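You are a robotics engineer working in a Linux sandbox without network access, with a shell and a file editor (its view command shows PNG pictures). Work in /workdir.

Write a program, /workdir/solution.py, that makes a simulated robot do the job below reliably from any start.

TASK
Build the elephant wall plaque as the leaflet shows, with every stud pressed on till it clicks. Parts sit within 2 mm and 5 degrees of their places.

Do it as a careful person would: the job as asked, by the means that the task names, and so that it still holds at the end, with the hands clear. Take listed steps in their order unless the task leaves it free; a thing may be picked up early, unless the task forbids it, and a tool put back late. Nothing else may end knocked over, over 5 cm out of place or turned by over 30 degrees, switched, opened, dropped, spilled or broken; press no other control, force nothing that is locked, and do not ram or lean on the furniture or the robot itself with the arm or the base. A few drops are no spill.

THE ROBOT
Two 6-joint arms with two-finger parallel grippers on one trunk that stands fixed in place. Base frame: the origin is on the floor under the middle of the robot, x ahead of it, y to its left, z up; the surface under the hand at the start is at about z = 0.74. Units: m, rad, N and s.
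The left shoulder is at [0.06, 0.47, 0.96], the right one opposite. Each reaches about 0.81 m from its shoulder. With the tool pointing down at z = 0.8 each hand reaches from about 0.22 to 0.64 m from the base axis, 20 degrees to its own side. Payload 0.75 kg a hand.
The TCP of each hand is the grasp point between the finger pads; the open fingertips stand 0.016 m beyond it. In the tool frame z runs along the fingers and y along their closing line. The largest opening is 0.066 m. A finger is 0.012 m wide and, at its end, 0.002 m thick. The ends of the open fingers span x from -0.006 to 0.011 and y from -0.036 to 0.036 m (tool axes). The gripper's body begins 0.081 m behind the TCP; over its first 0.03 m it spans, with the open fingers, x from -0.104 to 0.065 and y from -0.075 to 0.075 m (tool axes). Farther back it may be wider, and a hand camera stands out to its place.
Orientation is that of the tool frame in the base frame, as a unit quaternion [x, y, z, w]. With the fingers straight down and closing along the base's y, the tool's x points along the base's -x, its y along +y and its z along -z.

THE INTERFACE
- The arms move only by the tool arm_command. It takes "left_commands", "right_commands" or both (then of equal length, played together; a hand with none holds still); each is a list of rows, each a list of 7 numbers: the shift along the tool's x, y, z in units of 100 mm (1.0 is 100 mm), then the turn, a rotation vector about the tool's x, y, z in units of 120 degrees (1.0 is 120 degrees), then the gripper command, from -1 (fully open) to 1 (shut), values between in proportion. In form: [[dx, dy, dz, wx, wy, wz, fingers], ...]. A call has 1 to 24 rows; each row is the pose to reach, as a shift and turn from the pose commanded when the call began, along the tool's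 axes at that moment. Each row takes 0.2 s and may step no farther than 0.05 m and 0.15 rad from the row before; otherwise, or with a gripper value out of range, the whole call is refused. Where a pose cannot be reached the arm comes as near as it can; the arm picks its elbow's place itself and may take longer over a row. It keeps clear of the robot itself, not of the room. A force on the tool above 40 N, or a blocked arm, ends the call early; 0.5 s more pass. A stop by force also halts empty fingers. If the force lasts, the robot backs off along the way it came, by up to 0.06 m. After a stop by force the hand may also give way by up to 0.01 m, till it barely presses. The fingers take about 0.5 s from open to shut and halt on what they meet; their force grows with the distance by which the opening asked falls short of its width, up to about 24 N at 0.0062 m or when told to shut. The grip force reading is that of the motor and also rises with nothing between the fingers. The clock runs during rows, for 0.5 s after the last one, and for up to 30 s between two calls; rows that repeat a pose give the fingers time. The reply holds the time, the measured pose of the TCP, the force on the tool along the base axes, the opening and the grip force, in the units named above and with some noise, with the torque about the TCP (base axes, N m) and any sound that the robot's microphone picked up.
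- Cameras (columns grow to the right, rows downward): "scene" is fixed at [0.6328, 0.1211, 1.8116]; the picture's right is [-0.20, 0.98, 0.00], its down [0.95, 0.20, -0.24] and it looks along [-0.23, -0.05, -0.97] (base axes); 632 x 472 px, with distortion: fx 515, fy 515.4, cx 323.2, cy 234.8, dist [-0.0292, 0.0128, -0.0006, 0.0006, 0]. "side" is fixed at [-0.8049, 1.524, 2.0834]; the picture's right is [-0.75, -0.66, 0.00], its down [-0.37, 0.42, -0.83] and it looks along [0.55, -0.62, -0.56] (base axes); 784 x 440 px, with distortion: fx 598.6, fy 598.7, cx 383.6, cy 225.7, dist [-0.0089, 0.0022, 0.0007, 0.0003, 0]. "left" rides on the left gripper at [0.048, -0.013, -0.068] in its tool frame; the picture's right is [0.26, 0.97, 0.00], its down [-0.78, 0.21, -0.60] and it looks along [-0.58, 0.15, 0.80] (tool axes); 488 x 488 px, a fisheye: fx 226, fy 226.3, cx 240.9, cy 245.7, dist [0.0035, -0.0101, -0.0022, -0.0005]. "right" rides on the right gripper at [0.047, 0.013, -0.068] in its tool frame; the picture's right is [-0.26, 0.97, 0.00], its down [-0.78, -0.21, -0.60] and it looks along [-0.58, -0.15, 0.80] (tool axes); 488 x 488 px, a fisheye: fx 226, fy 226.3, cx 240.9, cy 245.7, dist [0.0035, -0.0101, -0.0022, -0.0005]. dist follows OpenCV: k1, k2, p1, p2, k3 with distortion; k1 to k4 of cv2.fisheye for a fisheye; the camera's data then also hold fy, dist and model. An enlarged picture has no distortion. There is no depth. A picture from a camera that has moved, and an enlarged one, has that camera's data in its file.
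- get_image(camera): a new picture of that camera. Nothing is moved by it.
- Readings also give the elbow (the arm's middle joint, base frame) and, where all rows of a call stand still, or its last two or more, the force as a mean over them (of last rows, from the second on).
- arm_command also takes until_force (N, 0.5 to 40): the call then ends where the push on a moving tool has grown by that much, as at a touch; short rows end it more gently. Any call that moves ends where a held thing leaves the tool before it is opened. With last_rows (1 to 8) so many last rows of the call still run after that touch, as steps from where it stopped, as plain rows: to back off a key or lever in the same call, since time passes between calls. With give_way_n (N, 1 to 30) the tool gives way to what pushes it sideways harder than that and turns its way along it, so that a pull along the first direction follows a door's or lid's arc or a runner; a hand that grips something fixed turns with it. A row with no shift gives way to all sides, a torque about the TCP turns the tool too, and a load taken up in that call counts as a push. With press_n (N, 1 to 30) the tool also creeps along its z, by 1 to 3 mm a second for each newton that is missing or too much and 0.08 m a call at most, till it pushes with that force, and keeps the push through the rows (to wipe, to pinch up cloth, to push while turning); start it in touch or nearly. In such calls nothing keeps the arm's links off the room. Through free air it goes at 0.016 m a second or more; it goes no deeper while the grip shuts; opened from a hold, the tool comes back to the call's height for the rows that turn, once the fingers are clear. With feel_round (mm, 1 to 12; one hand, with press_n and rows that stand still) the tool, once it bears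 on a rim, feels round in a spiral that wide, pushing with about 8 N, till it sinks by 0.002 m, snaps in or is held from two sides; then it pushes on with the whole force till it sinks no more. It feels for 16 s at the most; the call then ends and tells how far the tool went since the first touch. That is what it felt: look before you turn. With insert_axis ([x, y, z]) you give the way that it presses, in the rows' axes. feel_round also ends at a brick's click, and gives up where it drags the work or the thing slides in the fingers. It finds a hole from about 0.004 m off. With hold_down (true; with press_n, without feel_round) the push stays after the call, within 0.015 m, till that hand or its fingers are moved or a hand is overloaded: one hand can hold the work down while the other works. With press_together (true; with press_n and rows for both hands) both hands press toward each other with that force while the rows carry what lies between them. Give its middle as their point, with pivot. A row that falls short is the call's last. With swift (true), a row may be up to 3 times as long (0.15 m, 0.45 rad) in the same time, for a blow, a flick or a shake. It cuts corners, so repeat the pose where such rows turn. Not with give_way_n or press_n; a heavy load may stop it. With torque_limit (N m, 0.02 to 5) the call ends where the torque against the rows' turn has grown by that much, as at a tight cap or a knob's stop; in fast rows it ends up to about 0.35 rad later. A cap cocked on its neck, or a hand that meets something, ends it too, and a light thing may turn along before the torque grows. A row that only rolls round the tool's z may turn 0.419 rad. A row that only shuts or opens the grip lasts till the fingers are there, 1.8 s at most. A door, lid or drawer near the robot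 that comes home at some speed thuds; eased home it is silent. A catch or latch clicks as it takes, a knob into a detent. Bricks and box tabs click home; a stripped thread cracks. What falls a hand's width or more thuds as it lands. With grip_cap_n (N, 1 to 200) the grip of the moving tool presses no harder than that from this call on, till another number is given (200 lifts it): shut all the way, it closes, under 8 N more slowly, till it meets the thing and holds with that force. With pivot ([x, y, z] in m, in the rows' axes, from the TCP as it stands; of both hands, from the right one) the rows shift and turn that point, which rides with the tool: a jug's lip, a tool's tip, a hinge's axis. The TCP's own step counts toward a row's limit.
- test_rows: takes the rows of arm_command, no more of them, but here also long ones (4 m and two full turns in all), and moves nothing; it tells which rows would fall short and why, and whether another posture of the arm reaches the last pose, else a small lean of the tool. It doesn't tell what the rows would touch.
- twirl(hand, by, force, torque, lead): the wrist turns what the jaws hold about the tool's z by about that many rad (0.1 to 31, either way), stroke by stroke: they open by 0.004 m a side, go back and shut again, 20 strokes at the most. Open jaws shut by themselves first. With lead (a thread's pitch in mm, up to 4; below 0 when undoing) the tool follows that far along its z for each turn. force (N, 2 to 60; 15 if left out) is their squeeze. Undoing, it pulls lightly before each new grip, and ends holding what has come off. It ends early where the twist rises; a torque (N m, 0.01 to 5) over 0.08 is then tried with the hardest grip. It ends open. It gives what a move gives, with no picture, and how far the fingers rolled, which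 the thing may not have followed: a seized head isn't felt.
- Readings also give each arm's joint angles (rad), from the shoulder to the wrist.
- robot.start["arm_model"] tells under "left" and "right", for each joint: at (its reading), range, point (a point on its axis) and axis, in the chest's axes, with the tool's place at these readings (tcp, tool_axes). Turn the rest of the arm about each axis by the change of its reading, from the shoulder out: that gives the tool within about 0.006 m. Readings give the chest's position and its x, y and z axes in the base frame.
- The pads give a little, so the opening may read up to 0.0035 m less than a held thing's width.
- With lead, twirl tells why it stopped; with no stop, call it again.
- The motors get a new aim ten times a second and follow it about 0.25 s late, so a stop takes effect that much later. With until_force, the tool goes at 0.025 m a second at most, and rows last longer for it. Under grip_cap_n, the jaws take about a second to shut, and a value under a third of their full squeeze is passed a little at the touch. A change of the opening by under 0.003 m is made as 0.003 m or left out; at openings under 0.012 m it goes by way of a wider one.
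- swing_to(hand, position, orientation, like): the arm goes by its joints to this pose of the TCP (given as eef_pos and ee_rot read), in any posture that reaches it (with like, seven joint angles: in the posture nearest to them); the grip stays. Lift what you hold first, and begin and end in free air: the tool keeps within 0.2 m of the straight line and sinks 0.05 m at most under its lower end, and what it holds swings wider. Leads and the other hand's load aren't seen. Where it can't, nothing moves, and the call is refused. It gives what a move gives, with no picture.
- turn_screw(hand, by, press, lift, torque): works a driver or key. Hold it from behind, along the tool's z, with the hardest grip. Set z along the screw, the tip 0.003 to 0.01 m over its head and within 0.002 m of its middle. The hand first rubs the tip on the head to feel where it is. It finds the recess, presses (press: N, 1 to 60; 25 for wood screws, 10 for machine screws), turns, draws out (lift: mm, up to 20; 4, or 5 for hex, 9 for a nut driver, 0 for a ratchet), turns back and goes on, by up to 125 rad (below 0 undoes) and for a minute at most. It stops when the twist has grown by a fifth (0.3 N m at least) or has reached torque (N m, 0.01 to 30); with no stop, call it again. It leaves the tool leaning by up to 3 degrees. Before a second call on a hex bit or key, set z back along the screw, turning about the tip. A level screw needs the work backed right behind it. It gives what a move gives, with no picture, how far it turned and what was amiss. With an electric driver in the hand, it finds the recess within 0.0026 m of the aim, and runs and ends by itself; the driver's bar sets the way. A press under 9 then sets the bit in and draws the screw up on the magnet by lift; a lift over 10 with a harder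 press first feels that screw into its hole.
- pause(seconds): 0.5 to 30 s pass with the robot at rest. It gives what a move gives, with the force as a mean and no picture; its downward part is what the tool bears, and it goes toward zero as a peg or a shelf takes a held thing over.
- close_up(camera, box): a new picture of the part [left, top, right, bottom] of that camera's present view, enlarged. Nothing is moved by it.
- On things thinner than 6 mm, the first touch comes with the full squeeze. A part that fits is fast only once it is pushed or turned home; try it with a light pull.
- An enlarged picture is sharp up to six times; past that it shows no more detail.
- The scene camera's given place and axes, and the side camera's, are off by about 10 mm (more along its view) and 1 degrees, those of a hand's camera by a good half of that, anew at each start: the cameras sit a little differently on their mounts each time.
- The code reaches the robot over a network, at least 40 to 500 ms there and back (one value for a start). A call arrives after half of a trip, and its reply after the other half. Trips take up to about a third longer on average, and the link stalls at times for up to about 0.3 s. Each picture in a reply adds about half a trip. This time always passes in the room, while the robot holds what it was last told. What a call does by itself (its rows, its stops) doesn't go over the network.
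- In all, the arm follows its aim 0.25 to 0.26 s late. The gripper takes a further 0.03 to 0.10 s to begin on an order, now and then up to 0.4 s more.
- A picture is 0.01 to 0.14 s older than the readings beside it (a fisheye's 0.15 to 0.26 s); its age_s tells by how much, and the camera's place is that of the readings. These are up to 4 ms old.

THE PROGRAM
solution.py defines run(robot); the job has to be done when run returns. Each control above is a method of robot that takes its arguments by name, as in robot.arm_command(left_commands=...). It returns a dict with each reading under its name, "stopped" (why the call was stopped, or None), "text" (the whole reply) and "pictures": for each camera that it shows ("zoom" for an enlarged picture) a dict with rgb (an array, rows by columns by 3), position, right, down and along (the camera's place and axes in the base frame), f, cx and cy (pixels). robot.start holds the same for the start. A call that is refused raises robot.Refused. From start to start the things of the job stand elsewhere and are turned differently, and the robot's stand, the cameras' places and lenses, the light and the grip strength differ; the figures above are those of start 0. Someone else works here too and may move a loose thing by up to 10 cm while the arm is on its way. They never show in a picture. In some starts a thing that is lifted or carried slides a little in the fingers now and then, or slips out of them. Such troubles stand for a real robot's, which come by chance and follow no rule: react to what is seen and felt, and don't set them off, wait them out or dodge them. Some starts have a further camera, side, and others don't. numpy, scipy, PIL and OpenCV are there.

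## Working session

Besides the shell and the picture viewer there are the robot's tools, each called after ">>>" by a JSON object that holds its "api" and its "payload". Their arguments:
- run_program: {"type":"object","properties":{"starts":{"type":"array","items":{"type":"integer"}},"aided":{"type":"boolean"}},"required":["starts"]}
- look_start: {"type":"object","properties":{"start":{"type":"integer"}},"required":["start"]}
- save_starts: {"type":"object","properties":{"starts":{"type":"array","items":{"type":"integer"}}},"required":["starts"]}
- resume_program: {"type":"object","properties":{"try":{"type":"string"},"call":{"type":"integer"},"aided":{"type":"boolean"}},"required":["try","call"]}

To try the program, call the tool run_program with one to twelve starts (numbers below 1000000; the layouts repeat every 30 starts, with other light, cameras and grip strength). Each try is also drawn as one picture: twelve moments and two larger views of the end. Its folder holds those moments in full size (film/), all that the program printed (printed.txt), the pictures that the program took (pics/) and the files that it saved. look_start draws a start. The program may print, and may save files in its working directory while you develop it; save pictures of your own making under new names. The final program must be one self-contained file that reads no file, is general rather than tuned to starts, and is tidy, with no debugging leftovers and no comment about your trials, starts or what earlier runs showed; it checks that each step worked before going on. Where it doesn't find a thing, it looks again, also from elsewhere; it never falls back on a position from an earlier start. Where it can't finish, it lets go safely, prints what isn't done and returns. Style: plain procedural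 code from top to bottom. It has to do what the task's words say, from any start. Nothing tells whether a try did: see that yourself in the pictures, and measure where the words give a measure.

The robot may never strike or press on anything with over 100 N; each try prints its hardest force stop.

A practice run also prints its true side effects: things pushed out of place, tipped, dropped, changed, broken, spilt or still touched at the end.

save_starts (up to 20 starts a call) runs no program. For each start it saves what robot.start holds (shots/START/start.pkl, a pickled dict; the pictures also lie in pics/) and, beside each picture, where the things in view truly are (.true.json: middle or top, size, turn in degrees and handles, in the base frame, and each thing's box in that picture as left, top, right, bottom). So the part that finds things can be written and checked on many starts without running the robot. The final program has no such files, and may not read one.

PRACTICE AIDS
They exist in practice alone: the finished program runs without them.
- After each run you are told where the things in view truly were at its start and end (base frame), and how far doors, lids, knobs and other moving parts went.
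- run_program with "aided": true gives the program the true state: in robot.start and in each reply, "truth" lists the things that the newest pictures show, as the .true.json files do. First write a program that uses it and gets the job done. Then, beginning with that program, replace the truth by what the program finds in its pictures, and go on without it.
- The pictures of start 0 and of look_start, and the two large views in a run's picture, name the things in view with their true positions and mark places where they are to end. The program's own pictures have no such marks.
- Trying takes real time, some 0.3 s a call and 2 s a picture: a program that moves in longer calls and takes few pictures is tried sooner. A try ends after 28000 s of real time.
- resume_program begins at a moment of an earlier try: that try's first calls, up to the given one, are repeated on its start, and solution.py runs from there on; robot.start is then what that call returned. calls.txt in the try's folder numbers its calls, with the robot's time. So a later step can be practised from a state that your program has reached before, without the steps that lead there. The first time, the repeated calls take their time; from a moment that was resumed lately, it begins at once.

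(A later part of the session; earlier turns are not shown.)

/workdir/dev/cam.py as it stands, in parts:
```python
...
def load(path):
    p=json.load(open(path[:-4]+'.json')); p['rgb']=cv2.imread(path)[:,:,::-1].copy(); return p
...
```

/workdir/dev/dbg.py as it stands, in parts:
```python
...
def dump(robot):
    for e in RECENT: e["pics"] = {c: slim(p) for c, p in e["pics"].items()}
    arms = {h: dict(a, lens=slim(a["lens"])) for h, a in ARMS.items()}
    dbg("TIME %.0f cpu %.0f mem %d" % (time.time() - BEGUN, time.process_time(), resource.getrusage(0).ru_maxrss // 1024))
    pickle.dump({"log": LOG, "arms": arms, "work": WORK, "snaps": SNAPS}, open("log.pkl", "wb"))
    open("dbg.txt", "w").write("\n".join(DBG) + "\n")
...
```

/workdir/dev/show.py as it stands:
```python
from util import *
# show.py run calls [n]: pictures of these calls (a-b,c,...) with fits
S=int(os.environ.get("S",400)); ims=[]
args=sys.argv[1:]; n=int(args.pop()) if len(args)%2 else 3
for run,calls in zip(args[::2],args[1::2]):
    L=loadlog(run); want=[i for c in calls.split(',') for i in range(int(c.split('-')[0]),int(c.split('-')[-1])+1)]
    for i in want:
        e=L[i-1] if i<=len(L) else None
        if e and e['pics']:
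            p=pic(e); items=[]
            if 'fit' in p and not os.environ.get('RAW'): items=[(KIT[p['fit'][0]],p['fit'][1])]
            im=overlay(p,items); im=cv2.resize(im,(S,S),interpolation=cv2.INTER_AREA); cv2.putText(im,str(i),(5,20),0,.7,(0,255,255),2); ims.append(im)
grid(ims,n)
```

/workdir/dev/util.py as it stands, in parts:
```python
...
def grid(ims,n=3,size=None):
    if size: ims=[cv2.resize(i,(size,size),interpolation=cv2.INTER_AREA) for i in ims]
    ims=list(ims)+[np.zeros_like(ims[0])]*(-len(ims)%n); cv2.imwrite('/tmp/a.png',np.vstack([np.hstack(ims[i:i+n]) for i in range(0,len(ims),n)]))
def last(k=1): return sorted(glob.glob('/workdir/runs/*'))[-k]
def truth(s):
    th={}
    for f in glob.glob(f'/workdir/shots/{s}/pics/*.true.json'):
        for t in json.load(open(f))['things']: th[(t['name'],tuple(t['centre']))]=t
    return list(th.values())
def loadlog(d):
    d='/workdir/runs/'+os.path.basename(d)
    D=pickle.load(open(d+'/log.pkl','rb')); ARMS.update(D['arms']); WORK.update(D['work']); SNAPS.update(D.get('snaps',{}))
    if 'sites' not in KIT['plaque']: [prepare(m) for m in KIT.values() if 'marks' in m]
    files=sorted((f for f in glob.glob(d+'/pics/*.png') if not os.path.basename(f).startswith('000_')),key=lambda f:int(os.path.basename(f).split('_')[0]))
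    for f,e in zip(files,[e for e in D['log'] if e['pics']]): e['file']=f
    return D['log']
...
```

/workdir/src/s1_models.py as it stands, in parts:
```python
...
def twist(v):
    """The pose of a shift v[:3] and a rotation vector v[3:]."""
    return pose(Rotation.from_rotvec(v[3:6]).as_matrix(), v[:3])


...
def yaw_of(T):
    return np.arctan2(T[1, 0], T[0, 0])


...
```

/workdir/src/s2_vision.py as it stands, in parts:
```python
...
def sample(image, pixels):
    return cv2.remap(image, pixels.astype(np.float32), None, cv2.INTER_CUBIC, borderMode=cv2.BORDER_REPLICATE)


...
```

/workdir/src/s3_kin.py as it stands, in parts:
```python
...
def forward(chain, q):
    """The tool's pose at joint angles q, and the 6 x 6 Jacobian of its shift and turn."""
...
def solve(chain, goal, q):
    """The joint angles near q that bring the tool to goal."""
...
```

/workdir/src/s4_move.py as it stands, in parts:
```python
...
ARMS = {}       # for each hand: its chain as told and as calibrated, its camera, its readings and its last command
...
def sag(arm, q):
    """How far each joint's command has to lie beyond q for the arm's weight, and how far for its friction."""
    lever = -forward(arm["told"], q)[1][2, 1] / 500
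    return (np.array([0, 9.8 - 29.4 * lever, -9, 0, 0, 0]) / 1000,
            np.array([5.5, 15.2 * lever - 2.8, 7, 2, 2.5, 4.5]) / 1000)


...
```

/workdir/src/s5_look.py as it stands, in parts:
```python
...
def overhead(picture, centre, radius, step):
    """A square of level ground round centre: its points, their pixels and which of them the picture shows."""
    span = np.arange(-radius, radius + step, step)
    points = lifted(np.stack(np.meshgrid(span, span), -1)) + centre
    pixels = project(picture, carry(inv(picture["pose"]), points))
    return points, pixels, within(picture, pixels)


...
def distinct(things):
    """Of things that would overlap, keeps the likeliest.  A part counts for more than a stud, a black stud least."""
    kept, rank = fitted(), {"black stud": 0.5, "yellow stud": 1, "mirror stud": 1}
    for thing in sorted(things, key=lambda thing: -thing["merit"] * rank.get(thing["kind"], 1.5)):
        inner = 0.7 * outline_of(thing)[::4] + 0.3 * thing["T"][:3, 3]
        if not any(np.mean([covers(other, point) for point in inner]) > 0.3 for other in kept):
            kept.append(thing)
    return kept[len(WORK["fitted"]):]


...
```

View /tmp/a.png

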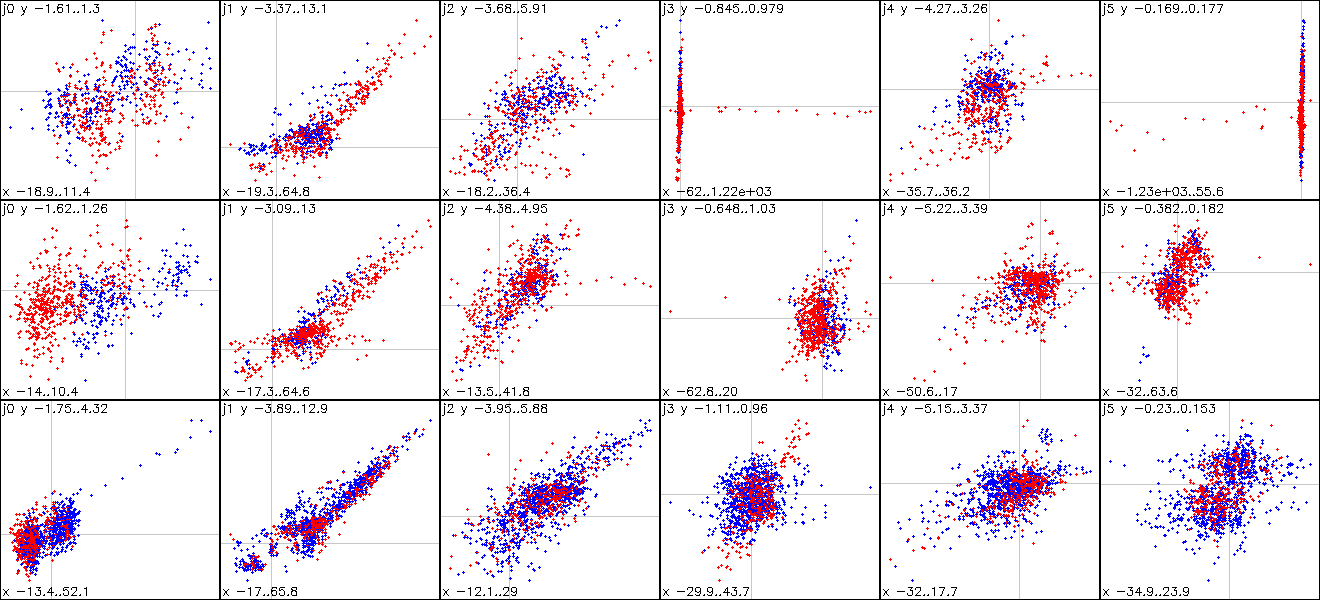

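```bash
cd /workdir; grep "drag" runs/021_start13/dbg.txt | cut -c1-900; cd dev; cat > k8.py <<'E'
from util import *
for run in sys.argv[1:]:
    L=loadlog(run); P0=None; last=None; out=[]
    for i,e in enumerate(L):
        P=e['plaque']
        if P is None or i<70: continue
        if P0 is None: P0=last=P
        if norm(P[:2,3]-last[:2,3])>4 or abs(yaw_of(inv(last)@P))>.03 or i==len(L)-1:
            out.append('%d:(%.0f,%.0f,%.0f)'%(i,*(P[:2,3]-P0[:2,3]),np.degrees(yaw_of(inv(P0)@P)))); last=P
    print(run,P0[:3,3],*out)
E
python k8.py 021_start0 021_start2 021_start13; cd ..;  grep -v "TIME\|plaque [0-9]\|measure" runs/021_start13/dbg.txt | cut -c1-200 | awk -F'[][]' '$2>700' | grep -v "lined\|picked" | head -150
```

```text
[122] drag [-38.   0.   0.] [-38.   0.   0.] [-37.   0.  -0.] [-35.  -2.   0.] [-33.  -2.   0.] [-31.  -3.   0.] [-29.  -4.   0.] [-27.  -4.   0.] [-25.  -4.   0.] [-23.  -3.   0.] [-20.  -3.   0.] [-17.  -2.   0.] [-10.   2.   0.] [-6.  3.  0.] [1. 4. 0.]
021_start0 [440.27 119.98 749.58] 826:(2,4,-0) 1068:(4,8,-0) 1399:(4,7,-0)
021_start2 [338.73  52.68 763.38] 1507:(4,3,0) 1554:(3,3,0)
021_start13 [530.82 138.33 756.46] 123:(-40,-3,-0) 884:(-35,-3,1) 2228:(-34,-4,1)
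[702] PLAN yellow stud left 0.9 -17.0 final at [1. 5.] -105
[713] sink 15.8/0.5 11.9/0.3 5.1/0.6 1.8/1.7 -0.2/1.8
[735] sink 13.3/1.2 8.8/1.3 8.0/1.0 7.9/1.0 7.8/1.0 7.8/0.9 7.7/0.9 7.6/0.9 7.0/0.8 1.9/1.9 1.8/1.9 1.5/1.9 -0.2/1.1
[738] press -0.2/19N -0.4/23N -0.6/27N
[743] CHECK yellow stud [2.46] [0.36] 0
[747] sink 9.6/1.5 3.1/0.8 0.1/1.1
[752] HEARD snap
[752] press -0.8/8N -1.1/8N -1.4/13N -2.1/15N -2.7/18N
[757] CHECK yellow stud [1.63] [0.19] 1
[757] PLAN yellow stud right 3.2 -25.0 final at [ 0. -7.] 90
[767] sink 14.3/1.1 11.4/1.2 5.8/1.6 -1.3/2.1
[774] TROUBLE the yellow stud sits too badly in the fingers
[788] sink 14.8/2.5 8.0/2.6 3.4/1.4 1.1/1.3 0.9/1.5 0.8/1.6 0.7/1.8
[792] PLAN yellow stud left 0.9 -17.0 final at [-5.  0.] -0
[804] sink 14.5/1.0 9.4/1.8 9.1/1.7 6.8/2.2 0.3/1.9
[823] sink 11.8/1.5 10.5/1.9 9.0/1.3 9.3/1.4 9.3/1.4 8.5/0.7 8.6/0.6 8.4/1.5 8.4/1.4 7.5/1.7
[826] STUCK [7.49] [1.3 0.2 7.5 1.8 1.3 0.6]
[839] sink 10.1/0.4 6.1/0.6 5.9/0.7 5.7/0.7 5.7/0.7 5.2/0.9 1.7/0.7 1.5/0.7 1.5/0.8 0.8/0.9 0.6/1.0
[840] HEARD snap
[840] press -1.5/16N
[845] CHECK yellow stud [1.37] [0.24] 1
[845] PLAN yellow stud right 1.8 -25.0 final at [ 0. -7.] 90
[855] sink 14.1/1.1 11.9/0.6 5.1/1.3 -1.0/1.5
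[872] sink 13.9/1.4 7.3/1.7 5.5/0.5 2.4/0.6 2.0/1.2 1.7/1.1 1.3/1.5 1.2/1.4
[880] press -0.2/13N -0.3/14N -1.6/15N -2.0/20N -2.2/23N -2.2/24N -2.4/26N -1.5/2N
[885] CHECK yellow stud [3.6] [0.76] 0
[894] sink 26.5/4.8 17.6/2.7 11.7/2.3 4.7/1.2 4.0/1.6 2.9/1.8 1.9/1.8 0.4/1.4
[905] press -2.8/4N -2.9/5N -3.0/7N -3.1/8N -3.4/11N -3.7/11N -4.2/13N -4.3/13N -4.6/14N -5.0/17N -7.8/13N
[910] CHECK yellow stud [3.43] [0.55] 0
[917] sink 14.4/1.8 8.1/2.0 3.3/1.4 1.2/1.2 1.0/1.5 -0.1/1.6
[927] press -1.8/5N -2.3/7N -2.2/8N -2.6/10N -2.8/11N -3.3/13N -3.6/14N -4.1/15N -4.1/17N -6.5/13N
[932] CHECK yellow stud [3.03] [0.43] 0
[939] sink 11.9/3.8 5.8/2.1 4.4/1.6 4.1/1.2 2.8/0.1 -0.1/0.2
[947] press -1.3/5N -1.6/8N -1.8/8N -2.0/11N -2.2/12N -2.8/13N -3.0/12N -8.3/9N
[952] CHECK yellow stud [2.75] [0.28] 0
[959] sink 14.7/4.6 7.9/3.4 3.5/2.1 3.1/1.9 1.8/0.5 -0.7/1.0
[968] press -0.2/5N -0.7/9N -0.7/11N -0.7/11N -1.3/13N -1.6/12N -2.1/12N -2.5/14N -9.5/10N
[973] CHECK yellow stud [2.31] [0.17] 0
[981] sink 17.5/5.4 9.2/3.4 5.4/2.6 3.4/1.7 3.1/1.5 1.4/0.7 -0.2/0.2
[990] press -0.3/6N -0.5/7N -0.8/10N -1.0/11N -1.2/12N -1.9/12N -2.6/14N -2.7/14N -5.2/11N
[993] TROUBLE the yellow stud doesn't sit at its place
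[996] PLAN yellow stud left 0.4 -17.0 final at [-4.  4.] -45
[1007] sink 12.7/2.1 11.8/1.0 6.5/0.8 0.2/0.9
[1026] sink 12.5/2.2 10.5/0.9 10.4/0.8 10.0/0.6 9.6/0.5 10.0/2.5 9.1/1.8 8.8/2.0 8.3/2.4 8.0/2.7
[1029] STUCK [8.18] [ 2.6 -2.8  8.2  2.3  1.5 -0.1]
[1035] sink 12.1/1.1 11.9/1.6 12.2/2.1 12.0/2.2
[1038] STUCK [11.42] [ 1.2 -1.7 11.4  3.6  1.4  0. ]
[1043] sink 15.2/1.8 15.6/1.9 15.7/3.1
[1046] STUCK [14.94] [ 3.6 -0.7 14.9  1.   0.2  1. ]
[1051] sink 18.2/1.7 18.4/2.4 18.9/4.3
[1054] STUCK [18.41] [ 0.7 -3.7 18.4 -0.6 -1.8  0.2]
[1058] sink 18.6/3.2 20.7/2.9
[1061] STUCK [21.06] [ 1.7  0.6 21.1  0.5 -0.1  0.1]
[1066] sink 24.3/1.1 24.7/3.0 24.3/3.3
[1069] STUCK [23.71] [-0.  -2.5 23.7 -0.8  0.1 -0.9]
[1069] TROUBLE the yellow stud doesn't go on its pins
[1079] sink 12.4/2.1 5.0/1.6 3.5/1.3 0.7/0.9 0.5/0.8
[1084] PLAN yellow stud left 0.4 -17.0 final at [ 0. -5.] 90
[1095] sink 15.8/2.5 11.6/1.8 11.1/0.6 6.6/0.6 0.3/0.5
[1119] sink 14.0/1.1 9.0/1.7 8.6/0.9 7.3/0.8 7.1/0.8 6.7/0.8 6.7/0.9 6.6/0.9 3.2/0.9 2.9/0.4 2.0/0.3 1.8/0.5 0.8/0.8 0.5/1.0
[1123] press -0.4/20N -0.6/23N -0.7/25N -0.8/29N
[1128] CHECK yellow stud [2.63] [0.35] 0
[1133] sink 9.9/1.7 4.9/1.7 3.2/0.8 -0.1/0.3
[1142] press -0.8/5N -0.8/9N -1.2/11N -1.3/12N -1.9/13N -2.2/16N -2.4/19N -2.7/18N -6.2/16N
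[1147] CHECK yellow stud [2.63] [1.06] 0
[1151] sink 10.0/0.8 3.1/0.6 -0.3/0.7
[1157] HEARD snap
[1157] press -0.3/5N -0.4/7N -0.7/11N -1.2/12N -1.6/15N -2.3/16N
[1162] CHECK yellow stud [1.7] [0.32] 1
[1162] PLAN yellow stud right 1.1 -25.0 final at [ 0. -7.] 90
[1174] sink 17.7/2.7 11.4/2.5 9.9/2.2 9.6/0.0 5.6/0.8 0.1/1.1
[1196] sink 14.0/3.0 9.6/2.5 6.7/1.8 6.6/1.6 6.4/1.1 6.3/0.3 4.5/0.2 2.7/0.7 2.2/1.0 1.9/1.4 1.3/2.8
[1203] press -0.5/14N -1.7/15N -3.1/16N -3.4/19N -3.5/21N -3.7/25N -3.9/28N
[1208] CHECK yellow stud [2.63] [0.68] 0
[1213] sink 12.6/1.3 5.3/1.2 2.6/0.6 0.2/0.7
[1224] press -1.7/5N -1.9/7N -2.1/10N -2.1/10N -2.7/12N -3.0/14N -3.2/15N -3.4/16N -3.9/18N -4.2/18N -7.5/17N
[1229] CHECK yellow stud [2.75] [0.62] 0
[1237] sink 12.3/1.7 4.8/2.5 3.4/2.3 3.2/2.3 2.4/1.5 1.9/1.0 0.3/0.3
[1247] press -1.7/5N -2.0/8N -2.1/9N -2.4/11N -2.8/11N -3.2/14N -3.5/14N -3.7/16N -4.2/16N -7.2/13N
[1252] CHECK yellow stud [2.69] [0.71] 0
[1258] sink 11.1/3.7 4.0/3.4 3.4/2.5 2.6/0.8 -1.1/0.8
[1268] press -0.2/4N -0.6/8N -0.8/8N -1.1/12N -1.6/14N -1.7/13N -1.9/15N -2.5/14N -4.4/11N -5.4/14N
[1273] CHECK yellow stud [2.54] [0.51] 0
[1277] sink 9.7/1.1 1.0/3.3 0.5/2.2
[1286] press -1.4/4N -1.7/7N -2.1/8N -2.0/10N -2.4/12N -2.8/12N -3.3/11N -3.5/12N -6.4/10N
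[1291] CHECK yellow stud [2.57] [0.48] 0
[1296] sink 11.7/2.8 2.0/3.4 1.9/2.1 -0.8/2.7
[1306] press -0.1/5N -0.7/7N -0.7/9N -1.0/10N -1.4/11N -1.6/12N -2.1/11N -2.5/12N -3.8/12N -5.0/12N
[1309] TROUBLE the yellow stud doesn't sit at its place
[1311] PLAN yellow stud left 1.0 -25.0 final at [-5. -5.] 45
[1323] sink 16.5/0.5 12.3/0.7 5.8/1.8 -1.2/2.2
[1342] sink 13.7/1.8 8.6/0.3 5.5/0.2 1.5/0.4 1.5/0.7 1.4/0.7 1.2/0.9 -0.3/1.7
[1348] press -0.7/14N -1.8/15N -2.2/18N -2.4/22N -2.5/24N -2.7/28N
[1353] CHECK yellow stud [2.76] [0.25] 0
[1359] sink 10.7/1.5 3.9/1.2 3.4/2.0 3.0/0.9 -0.7/1.3
[1368] press -0.2/6N -0.4/8N -0.6/10N -1.0/12N -1.5/14N -1.9/15N -2.0/16N -2.2/16N -5.6/14N
[1373] CHECK yellow stud [2.95] [0.7] 0
[1377] sink 10.2/1.3 3.2/1.6 -0.1/2.8
[1386] press -0.9/5N -1.0/7N -1.1/9N -1.3/11N -1.9/12N -2.5/11N -2.4/13N -3.1/15N -5.3/12N
[1391] CHECK yellow stud [2.87] [0.63] 0
[1395] sink 11.6/1.3 4.4/0.2 0.3/0.4
[1403] press -1.3/7N -1.6/9N -1.8/11N -2.0/12N -2.7/13N -2.8/15N -3.3/14N -5.2/13N
[1408] CHECK yellow stud [2.85] [0.45] 0
[1412] sink 10.7/0.9 3.5/0.1 0.2/0.3
[1421] press -1.1/8N -1.5/9N -1.8/11N -1.9/12N -2.6/13N -2.7/15N -2.9/16N -4.5/11N -5.5/12N
[1426] CHECK yellow stud [2.92] [0.63] 0
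[1432] sink 12.6/2.9 5.5/3.3 4.2/1.8 3.3/0.7 -0.7/0.7
[1441] press -0.3/6N -0.5/8N -0.8/12N -1.2/13N -1.1/12N -2.1/13N -4.6/13N -4.9/15N -5.0/18N
[1444] TROUBLE the yellow stud doesn't sit at its place
[1446] PLAN yellow stud left 1.0 -25.0 final at [ 0. -7.] 90
[1459] sink 15.6/1.1 10.6/2.0 8.3/2.5 7.6/2.0 1.1/1.8 -0.7/1.1
[1478] sink 14.4/2.8 9.8/0.7 8.0/0.4 6.0/0.1 2.5/0.5 2.2/0.6 1.3/1.4 1.2/1.7 1.1/1.9 1.0/2.1
[1486] press -0.8/13N -2.3/15N -4.3/16N -4.6/19N -4.7/22N -4.9/25N -4.9/27N -4.1/2N
[1491] CHECK yellow stud [3.26] [0.56] 0
[1498] sink 24.5/6.2 18.0/3.9 10.6/2.0 4.2/1.6 3.4/1.1 0.0/1.7
[1506] press -1.5/6N -1.8/7N -1.9/10N -2.7/12N -2.9/13N -3.2/14N -3.3/14N -6.2/11N
[1511] CHECK yellow stud [2.78] [0.37] 0
[1518] sink 14.1/3.5 8.2/2.7 4.0/2.3 2.0/0.5 1.3/0.4 -0.6/0.4
[1526] press -0.3/4N -0.5/7N -0.9/11N -1.5/12N -1.8/13N -2.1/14N -4.2/11N -4.8/11N
[1531] CHECK yellow stud [2.22] [0.57] 0
[1536] sink 13.0/0.3 5.3/0.7 3.3/0.8 -0.2/0.9
[1544] press -0.3/7N -0.6/9N -0.8/10N -1.5/11N -1.4/11N -2.2/12N -3.5/9N -4.4/11N
[1549] CHECK yellow stud [2.54] [0.27] 0
[1557] sink 16.0/2.8 8.5/1.8 3.5/1.6 2.0/1.7 1.7/1.8 1.4/0.9 -0.5/1.2
[1566] press -0.4/8N -0.6/10N -0.6/11N -0.8/12N -1.2/12N -1.8/13N -2.3/14N -3.8/13N -4.6/12N
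[1571] CHECK yellow stud [2.46] [0.46] 0
[1577] sink 16.4/4.9 10.6/4.4 4.0/2.9 2.0/1.1 0.5/0.9
[1584] press -1.0/5N -1.2/7N -1.5/10N -1.7/10N -2.5/11N -2.6/13N -4.5/10N
[1587] TROUBLE the yellow stud doesn't sit at its place
[1589] PLAN yellow stud left 1.0 -25.0 final at [ 0. -7.] 90
[1598] sink 14.7/1.0 12.6/0.9 6.3/0.9 -1.1/0.7
[1620] sink 14.1/2.4 9.6/1.6 9.3/1.4 8.1/0.2 6.0/0.6 5.9/0.6 5.8/0.5 5.4/1.0 4.7/2.1 2.2/1.4 1.8/1.6
[1628] press -0.2/13N -2.2/15N -4.3/16N -4.5/18N -4.7/22N -5.0/25N -5.1/27N -5.1/29N
[1633] CHECK yellow stud [3.11] [0.47] 0
[1637] sink 12.1/0.7 4.8/0.3 -0.4/1.5
[1646] press -0.8/5N -0.8/8N -1.0/11N -1.4/12N -1.9/13N -2.1/15N -2.5/16N -2.6/17N -6.0/14N
[1651] CHECK yellow stud [3.] [0.88] 0
[1656] sink 11.9/1.3 4.8/2.4 3.3/0.8 -0.2/0.6
[1665] press -0.8/5N -1.0/8N -1.2/9N -1.4/11N -2.1/13N -2.1/15N -2.6/16N -2.6/17N -5.7/13N
[1670] CHECK yellow stud [3.22] [0.57] 0
[1674] sink 11.9/2.0 3.2/3.4 0.3/2.9
[1683] press -1.3/5N -1.4/7N -1.6/9N -2.0/11N -2.5/12N -2.8/12N -3.2/12N -3.4/13N -5.9/11N
[1688] CHECK yellow stud [2.88] [0.59] 0
[1693] sink 11.1/1.3 4.0/2.2 3.9/0.7 -0.8/0.7
[1701] press -0.4/8N -0.6/9N -0.8/11N -1.0/12N -1.7/12N -1.8/12N -3.9/10N -5.3/14N
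[1706] CHECK yellow stud [2.71] [0.52] 0
[1710] sink 10.9/2.9 3.6/0.9 -0.0/0.8
[1720] press -0.4/7N -0.7/10N -0.9/13N -1.2/12N -1.5/12N -2.2/12N -2.1/14N -3.3/12N -4.7/14N -5.1/16N
[1723] TROUBLE the yellow stud doesn't sit at its place
[1725] PLAN yellow stud left 1.0 -25.0 final at [ 2. -7.] 105
```

```bash
cd /workdir/dev; cat > k9.py <<'E'
from util import *
ims=[]
D=[]
for r,run in enumerate(['021_start0','021_start2','021_start13']):
    L=loadlog(run)
    for hand,c in (('left',(255,0,0)),('right',(0,0,255))):
        arm=ARMS[hand]; prev=None
        for i,(e,n) in enumerate(zip(L,L[1:])):
            if e['name']=='arm_command' and hand+'_commands' in e['args']:
                if e['reply']['stopped']: prev=None; continue
                rows=np.array(e['args'][hand+'_commands']); q0,a0=e['q'][hand]; q1,a1=n['q'][hand]
                base=forward(arm['told'],a0)[0]
                T=base@twist(np.r_[rows[-1,:3]*100,rows[-1,3:6]*np.radians(120)])
                sent=solve(arm['told'],T,a1)
                J=forward(arm['told'],q1)[1]
                D.append(dict(run=r,hand=hand,i=i+1,n=len(rows),q0=q0,q1=q1,a0=a0,a1=a1,sent=sent,lever=-J[2,1]/500,J=J,dz=forward(arm['told'],q1)[0][2,3]-forward(arm['told'],q0)[0][2,3],
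                  w=np.r_[e['reply'][hand+'_ft_force'],e['reply'][hand+'_ft_torque']],grip=rows[-1,6],weight=sag(arm,q1)[0],fr=sag(arm,q1)[1]))
pickle.dump(D,open('/tmp/D.pkl','wb'))
# lifts: dz 20..45 with 5 rows
for r in range(3):
  for hand in ('left','right'):
    S=[d for d in D if d['run']==r and d['hand']==hand and 15<d['dz']<50 and d['n']<=6 and d['grip']==1]
    print(r,hand,len(S))
    for d in S[:9]:
        print('  ',d['i'],'lever %.2f dz %.1f'%(d['lever'],d['dz']),'dq',((d['q1']-d['q0'])*1000).round()[[1,2,4]],'before',((d['a0']-d['q0']-d['weight'])*1000).round(1)[[0,1,2,4]],'after',((d['sent']-d['q1']-d['weight'])*1000).round(1)[[0,1,2,4]],'fr',(d['fr']*1000).round(1)[1],d['w'][:3])
E
python k9.py
```

```text
0 left 15
   90 lever 0.42 dz 29.1 dq [-120.  -16.  143.] before [10.2  0.4  8.5 -5.3] after [  3.5 -13.3   1.4 -10.9] fr 3.6 [-0.9  0.3 -5.6]
   124 lever 0.43 dz 29.8 dq [-125.   -3.  130.] before [ 1.7  5.6  9.2 -6.7] after [ -0.6  -2.6 -11.   -1.8] fr 3.7 [-1.8  0.2 -6.5]
   212 lever 1.12 dz 35.7 dq [-59. -14.  60.] before [-2.5 16.4 10.5  0.3] after [-2.1 -6.4 -2.   2.6] fr 14.2 [ 3.9 -4.  -3.9]
   280 lever 1.12 dz 30.1 dq [-37. -37.  68.] before [-10.9  11.4  18.   -5.7] after [ -5.  -27.8  20.4  -5.3] fr 14.2 [ 0.5  0.2 -5.4]
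   319 lever 0.99 dz 37.7 dq [-70. -19.  89.] before [-0.   1.3 -1.7  2.5] after [-5.4 -9.6 -0.9 -7.9] fr 12.3 [ 0.4  0.  -4.4]
   362 lever 1.11 dz 36.1 dq [-72.   4.  59.] before [-7.9 18.2  4.3 -2. ] after [ -5.2   2.6 -17.2   4. ] fr 14.0 [ 3.8 -5.2 -4.9]
   413 lever 1.05 dz 38.2 dq [-73.  -8.  73.] before [-0.1 -1.8  5.5  0.2] after [ 2.3 -6.1 -8.3 -0.7] fr 13.2 [-0.2  0.9 -4.8]
   501 lever 1.12 dz 32.9 dq [-56. -14.  61.] before [-6.7 19.6  2.  -0.2] after [ -5.7 -12.8   1.1  -5.1] fr 14.3 [ 1.9 -3.6 -3.8]
   537 lever 0.58 dz 27.2 dq [-88.  -5.  99.] before [ 1.5 -1.7 12.   2.1] after [  1.9 -14.6  -8.9   7.4] fr 6.0 [ 0.3  1.1 -4.6]
0 right 19
   179 lever 0.82 dz 25.8 dq [-58.  -2.  70.] before [-7.   1.3 -4.1 -1.2] after [ -5.4 -18.6  -9.5   3. ] fr 9.7 [ 0.1 -0.8 -4.8]
   253 lever 0.64 dz 26.7 dq [-75.  -1.  80.] before [ 1.4 -0.2 -3.1 -2.8] after [  4.3 -14.1 -11.5   9.6] fr 7.0 [ 2.1 -0.1 -4.8]
   336 lever 0.69 dz 27.2 dq [-73.  -0.  81.] before [-10.2   5.8  -7.7   3.5] after [ -5.7 -13.1 -11.7   4.7] fr 7.7 [ 1.3 -0.3 -5.5]
   434 lever 0.74 dz 28.3 dq [-82.  -1.  91.] before [-0.5  8.2 -7.5 -1.6] after [  3.3 -10.5 -11.   -1.3] fr 8.4 [ 1.3 -0.2 -5.8]
   473 lever 1.05 dz 25.8 dq [-55.   4.  63.] before [-5.1  7.9 -2.1 -4. ] after [ -5.2 -17.4 -11.2  -0.8] fr 13.2 [ 1.2  0.2 -5.6]
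   682 lever 0.82 dz 27.6 dq [-64. -14.  84.] before [-2.   4.9  5.   0.8] after [ -2.1 -19.9   1.3  -3.3] fr 9.6 [ 0.8 -0.4 -5.7]
   758 lever 0.84 dz 29.6 dq [-78.  -0.  59.] before [-9.2 10.   1.4  2.3] after [ -4.5 -12.1  -4.5  -0.4] fr 10.0 [ 0.7  1.  -6. ]
   822 lever 0.75 dz 31.9 dq [-89.   0.  60.] before [-4.3 11.4 10.3 -6.2] after [-5.2 -5.5  4.   3. ] fr 8.6 [ 5.5  1.8 -6.2]
   873 lever 1.33 dz 41.8 dq [-69.  -9.  61.] before [ 0.3  0.  14.  -8.4] after [ 3.1 -9.6 -3.8  7.8] fr 17.4 [ 1.   0.7 -5.3]
1 left 16
   85 lever 0.42 dz 29.4 dq [-131.  -11.  113.] before [-2.1  1.4 11.6  3.8] after [  1.3 -10.3  -0.8   3.2] fr 3.6 [-1.8  1.3 -6. ]
   153 lever 0.99 dz 28.7 dq [-52. -11.  66.] before [ 6.5 10.8  9.4 -3.3] after [  5.2 -15.8  -5.2   1.7] fr 12.3 [ 0.4 -0.3 -4.4]
   187 lever 0.94 dz 34.1 dq [-65. -14.  82.] before [-0.2 -0.2  1.6 -6.9] after [  4.9 -13.3  -7.2   1.3] fr 11.5 [ 0.3  0.5 -5.2]
   373 lever 0.58 dz 29.3 dq [-96. -10. 114.] before [-3.   9.6  8.   1.3] after [-4.5 -9.7 -3.8 -4.4] fr 6.0 [-0.6  0.7 -7.1]
   412 lever 0.81 dz 29.5 dq [-81.  -1.  54.] before [0.6 9.7 7.8 2. ] after [ -1.5 -10.2  -4.4   5.9] fr 9.5 [-0.7 -0.3 -6. ]
   450 lever 0.66 dz 29.2 dq [-85.  -6.  92.] before [ 0.6  7.8  8.1 -3.4] after [-4.7 -9.1 -7.5  4. ] fr 7.2 [-0.1 -0.1 -5.6]
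   491 lever 1.13 dz 30.2 dq [-52.  -5.  59.] before [-4.4 10.2 11.9 -7.4] after [ -4.8 -14.8  -6.   -1.3] fr 14.4 [ 0.6 -1.  -5.1]
   628 lever 1.18 dz 31.4 dq [-53. -11.  67.] before [ -3.   15.1  10.2 -10.2] after [ -4.7 -14.4  -3.1  -5.4] fr 15.1 [ 0.4  0.5 -5.6]
   668 lever 0.89 dz 35.3 dq [-85. -12.  80.] before [-0.7  0.   4.1 -4.1] after [ -5.7 -10.7  -6.3   1. ] fr 10.7 [ 0.   0.7 -5.5]
1 right 30
   129 lever 0.55 dz 28.3 dq [-86. -13. 106.] before [-8.2  0.1 11.4  4.8] after [ -4.7 -16.2   0.3  -2.3] fr 5.6 [-1.4 -0.7 -5.9]
   225 lever 0.57 dz 31.0 dq [-99. -15. 121.] before [ -8.8  10.9  12.5 -11.4] after [ -4.9  -7.6   1.3 -10.1] fr 5.9 [-1.3  0.8 -5. ]
   261 lever 0.66 dz 30.8 dq [-97.  -7. 108.] before [-6.5 13.1  7.2 -1.4] after [-5.3 -5.4 -5.4 -7.6] fr 7.2 [-1.8 -0.8 -6. ]
   296 lever 0.74 dz 30.2 dq [-76. -10.  92.] before [-6.9 11.6  7.  -5.2] after [ -2.6 -10.1  -3.1  -5.3] fr 8.4 [-0.4 -1.4 -5.1]
   336 lever 0.99 dz 30.6 dq [-72.  -0.  63.] before [-7.1 14.9  7.2  1.7] after [ -4.4 -10.8   4.2  -2.1] fr 12.2 [ 2.5  1.9 -5.5]
   532 lever 0.93 dz 30.1 dq [-73.   1.  58.] before [-6.2 12.3  6.   6.4] after [ -4.5 -10.8   1.7   1.6] fr 11.3 [ 3.1  1.  -4.9]
   557 lever 1.18 dz 16.8 dq [-39.  23.  -9.] before [  0.1   8.    3.9 -10.9] after [ -8.9   8.4   6.8 -11.8] fr 15.1 [ 1.4  6.3 -3.8]
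   565 lever 1.18 dz 15.3 dq [ 10. -93. 132.] before [ -1.2   8.7  -3.8 -11.4] after [-15.   35.2  -9.4  -4.6] fr 15.1 [ -4.4 -12.9   0.9]
   585 lever 1.17 dz 18.0 dq [-52.  51. -50.] before [  1.8  10.7   3.9 -32.4] after [  0.2  13.3   4.6 -20.9] fr 15.0 [ 4.8 14.2 -3.2]
2 left 56
   139 lever 0.50 dz 28.7 dq [-106.  -13.  121.] before [-9.8  3.6 11.8 -2. ] after [ -3.9 -13.1  -1.6  -1.2] fr 4.8 [-1.2  0.7 -6.9]
   202 lever 1.14 dz 29.6 dq [-49.  -5.  54.] before [-6.  15.3  4.6 -2.7] after [ -5.4 -11.2 -15.3   8. ] fr 14.5 [ 0.6  0.2 -5.1]
   264 lever 1.22 dz 31.7 dq [-53.  -4.  52.] before [-0.1 22.2 -4.1  6.5] after [  1.8  -8.2 -16.7   9.1] fr 15.7 [-0.2  0.5 -4.8]
   299 lever 1.07 dz 36.5 dq [-67. -10.  68.] before [-1.4 -0.3  1.8  0.3] after [ -5.3  -8.4 -11.9   8.9] fr 13.5 [ 0.1 -1.3 -4.8]
   314 lever 1.07 dz 37.0 dq [-66. -15.  75.] before [-0.5  0.3  3.4 -6. ] after [  3.9 -10.6  -5.5   3.3] fr 13.5 [ 0.9  0.8 -4.9]
   328 lever 1.07 dz 37.6 dq [-68. -14.  75.] before [-0.1 -0.2  2.8 -5. ] after [-5.3 -8.9 -6.4  2.7] fr 13.5 [-0.5 -1.  -4.8]
   343 lever 1.07 dz 38.7 dq [-70. -16.  80.] before [-0.2 -0.5  3.8 -3.3] after [-5.  -8.8 -3.  -2. ] fr 13.5 [-1.3  1.2 -4. ]
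   383 lever 1.22 dz 34.4 dq [-53. -18.  61.] before [ 0.2 21.4 -2.   5. ] after [  4.  -13.4   2.9  -0.4] fr 15.7 [ 2.1 -0.9 -4.8]
   418 lever 1.15 dz 37.4 dq [-67.  -2.  56.] before [-0.5 -0.5  3.2  3.4] after [ -4.8  -4.6 -19.2  14. ] fr 14.6 [ 0.2 -1.9 -5. ]
2 right 21
   178 lever 0.82 dz 25.2 dq [-54.  -2.  64.] before [5.3 4.5 8.4 7.1] after [  4.4 -21.4  -3.5   5.6] fr 9.7 [ 0.5 -0.3 -5.2]
   240 lever 0.93 dz 29.2 dq [-56.  -9.  67.] before [-5.8 12.3  6.   4.8] after [ -5.4 -15.5  -3.2   0.5] fr 11.4 [ 0.8  0.6 -5.2]
   359 lever 0.74 dz 27.5 dq [-65. -10.  82.] before [ 5.7  1.2 10.5  3.5] after [  4.6 -18.8  -1.7  -0. ] fr 8.4 [-0.8 -1.1 -5.4]
   436 lever 0.76 dz 30.2 dq [-81. -12.  92.] before [-2.2 10.2  8.4  2.4] after [ -5.  -12.3  -0.3  -1.2] fr 8.7 [ 0.3  0.1 -6.2]
   468 lever 1.17 dz 30.7 dq [-62.   1.  61.] before [-4.  17.4  9.5 -0.9] after [ -5.  -12.7   3.4  -4.8] fr 15.0 [ 2.2  3.4 -5.1]
   686 lever 0.90 dz 28.4 dq [-63.  -7.  68.] before [4.  7.6 8.2 5.7] after [  4.8 -16.4  -4.9   5.6] fr 10.9 [ 1.1 -0.8 -5.7]
   769 lever 0.83 dz 26.9 dq [-69.   1.  55.] before [-7.   2.3  3.9  4.8] after [ -5.4 -18.7   3.6   6.6] fr 9.9 [ 4.   1.2 -6.3]
   857 lever 0.92 dz 29.1 dq [-70.  -1.  52.] before [4.6 5.9 2.7 2.9] after [  3.8 -15.7   4.4   7.4] fr 11.1 [ 5.3  2.5 -4.8]
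   907 lever 1.30 dz 41.5 dq [-72.  -1.  52.] before [-0.2  1.9  0.4  2.4] after [ -5.7  -5.7 -10.7   6. ] fr 16.9 [ 0.9  1.4 -4.3]
```

```bash
cd /workdir/dev; grep "measure mirror\|measure black" ../runs/021_start2/dbg.txt | cut -c1-90 | tail -42 | awk '{printf "%s %s %s %s; ", $1,$3,$6,$7}'; RAW=1 S=300 python show.py 021_start2 984,992,996,1011,1019,1026,1039,1047,1054,1059 021_start13 712,718,722,743 5
```

```text
[1170] mirror 40 0.42; [1189] mirror 5 0.05; [1201] mirror 85 0.89; [1204] mirror 80 0.83; [1216] mirror 80 0.83; [1221] mirror 76 0.79; [1224] mirror 85 0.89; [1246] mirror 89 0.93; [1266] mirror 90 0.94; [1287] mirror 90 0.94; [1305] mirror 90 0.94; [1324] mirror 90 0.94; [1350] mirror 87 0.91; [1353] mirror 75 0.78; [1360] mirror 61 0.64; [1365] mirror 77 0.80; [1368] mirror 84 0.88; [1382] mirror 86 0.90; [1388] mirror 78 0.81; [1391] mirror 72 0.75; [1404] mirror 52 0.54; [1408] mirror 60 0.62; [1411] mirror 59 0.61; [1430] mirror 56 0.58; [1435] mirror 77 0.80; [1438] mirror 69 0.72; [1447] mirror 84 0.88; [1450] mirror 63 0.66; [1453] mirror 50 0.52; [1463] mirror 54 0.56; [1466] mirror 53 0.55; [1489] mirror 60 0.62; [1492] black 30 0.62; [1495] black 32 0.67; [1503] black 28 0.58; [1508] black 26 0.54; [1519] black 36 0.75; [1522] black 29 0.60; [1529] black 27 0.56; [1533] black 25 0.52; [1536] black 27 0.56; [1551] black 44 0.92; 
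```

View /tmp/a.png

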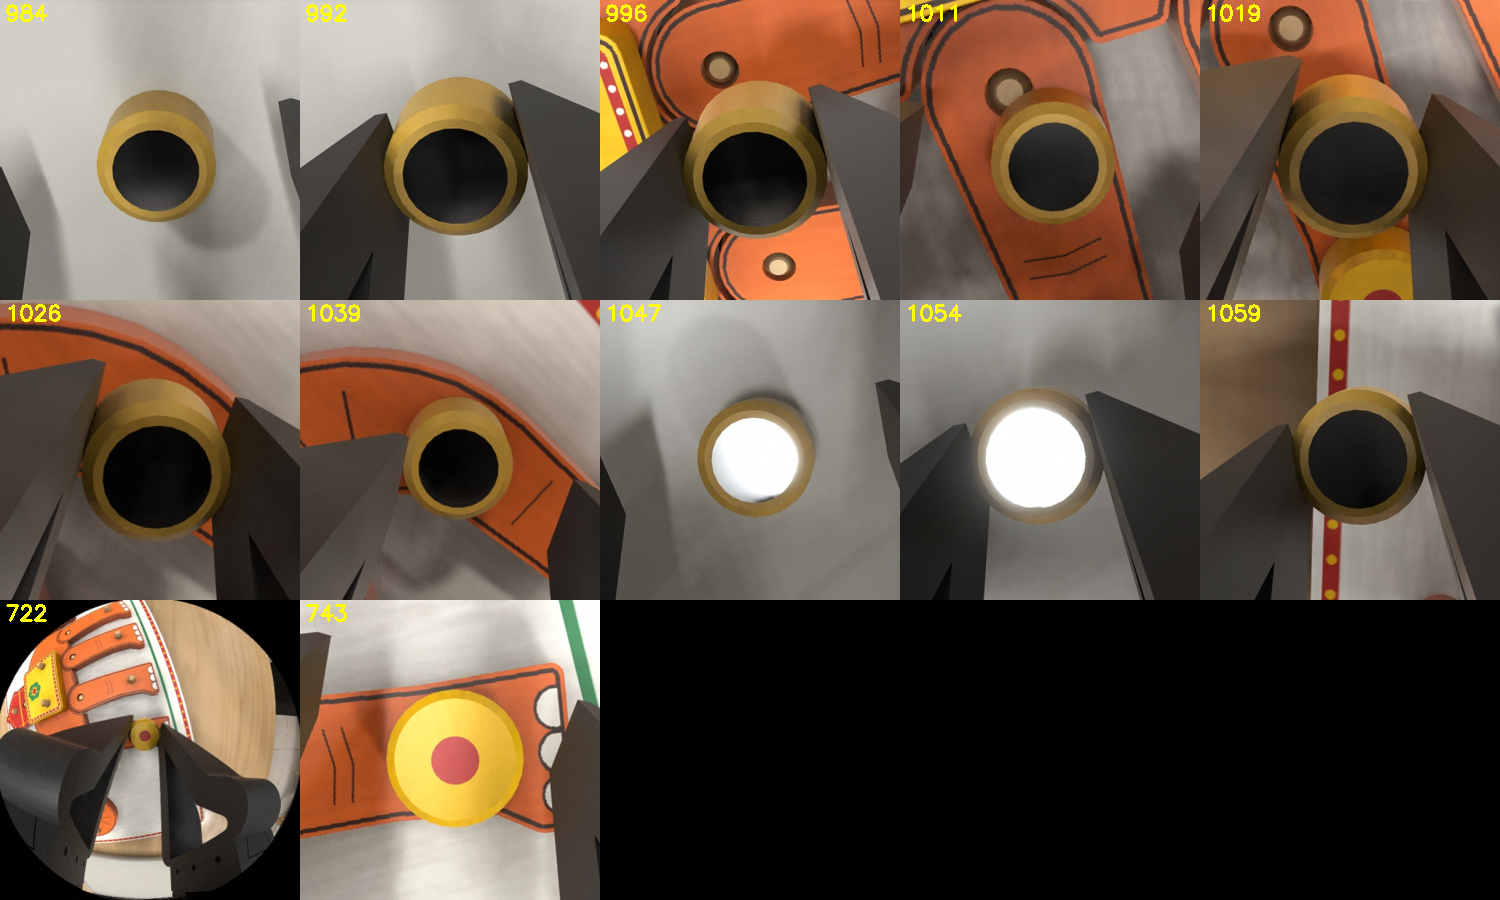

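```bash
cd /workdir/dev; python - <<'E'
from util import *
print([t for t in truth(0) if 'stud' in t['name']][:1])
E
cat > s1.py <<'E'
from util import *
# collect stud zooms
out=[]
for run in ['021_start0','021_start2','021_start13']:
    L=loadlog(run)
    for i,e in enumerate(L):
        for c,p in e['pics'].items():
            if c=='zoom' and 'fit' in p and 'stud' in p['fit'][0]:
                hand=e['args']['camera']; w=e['reply'].get(hand+'_gripper_width')
                prev=[x for x in L[:i] if x['name']=='arm_command' and hand+'_commands' in x['args']][-1]
                held=prev['args'][hand+'_commands'][-1][6]==1
                q=e['q'][hand][0]
                out.append(dict(run=run,i=i+1,kind=p['fit'][0],T=p['fit'][1]['T'],share=p['fit'][1]['share'],held=held,p={k:v for k,v in p.items() if k!='fit'},file=e['file'],plaque=e['plaque'],tool=forward(ARMS[hand]['true'],q)[0],hand=hand,width=prev['reply'][hand+'_gripper_width']*1000))
pickle.dump(out,open('/tmp/studs.pkl','wb'))
import collections; print(collections.Counter((o['kind'],o['held']) for o in out)); print(cv2.imread(out[0]['file']).shape)
E
python s1.py
cat > s2.py <<'E'
from util import *
S=pickle.load(open('/tmp/studs.pkl','rb')); ims=[]
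# polar unwrap at top plane
for kind,ids in (('yellow stud',[0,9,30]),('mirror stud',[0,1,12]),('black stud',[0,1,2])):
    K=[o for o in S if o['kind']==kind and not o['held'] and o['share']>.55]
    for k in ids:
        if k>=len(K): continue
        o=K[k]; p=dict(o['p'],rgb=cv2.imread(o['file'])[:,:,::-1].copy())
        pts,px,sh=overhead(p,o['T'][:3,3],14,0.07)
        im=sample(p['rgb'],px)[:,:,::-1].copy()
        if kind!='yellow stud': im=(255*(im/255.)**.6).astype(np.uint8)
        eye=p['pose'][:3,3]-o['T'][:3,3]; cv2.putText(im,'%d %s'%(o['i'],(eye[:2]/eye[2]).round(2)),(5,20),0,.6,(0,0,255),2)
        ims.append(im)
grid(ims,3,400)
E
python s2.py
```

```text
[{'name': 'mirror stud', 'centre': [0.427, -0.127, 0.75], 'size': [0.017, 0.017, 0.011], 'yaw': -81.0, 'tilt': 0, 'foot_top_z': [0.745, 0.756], 'box': [108, 163, 121, 176]}]
Counter({('yellow stud', False): 124, ('yellow stud', True): 107, ('mirror stud', False): 44, ('mirror stud', True): 34, ('black stud', False): 5, ('black stud', True): 5})
(488, 488, 3)
```

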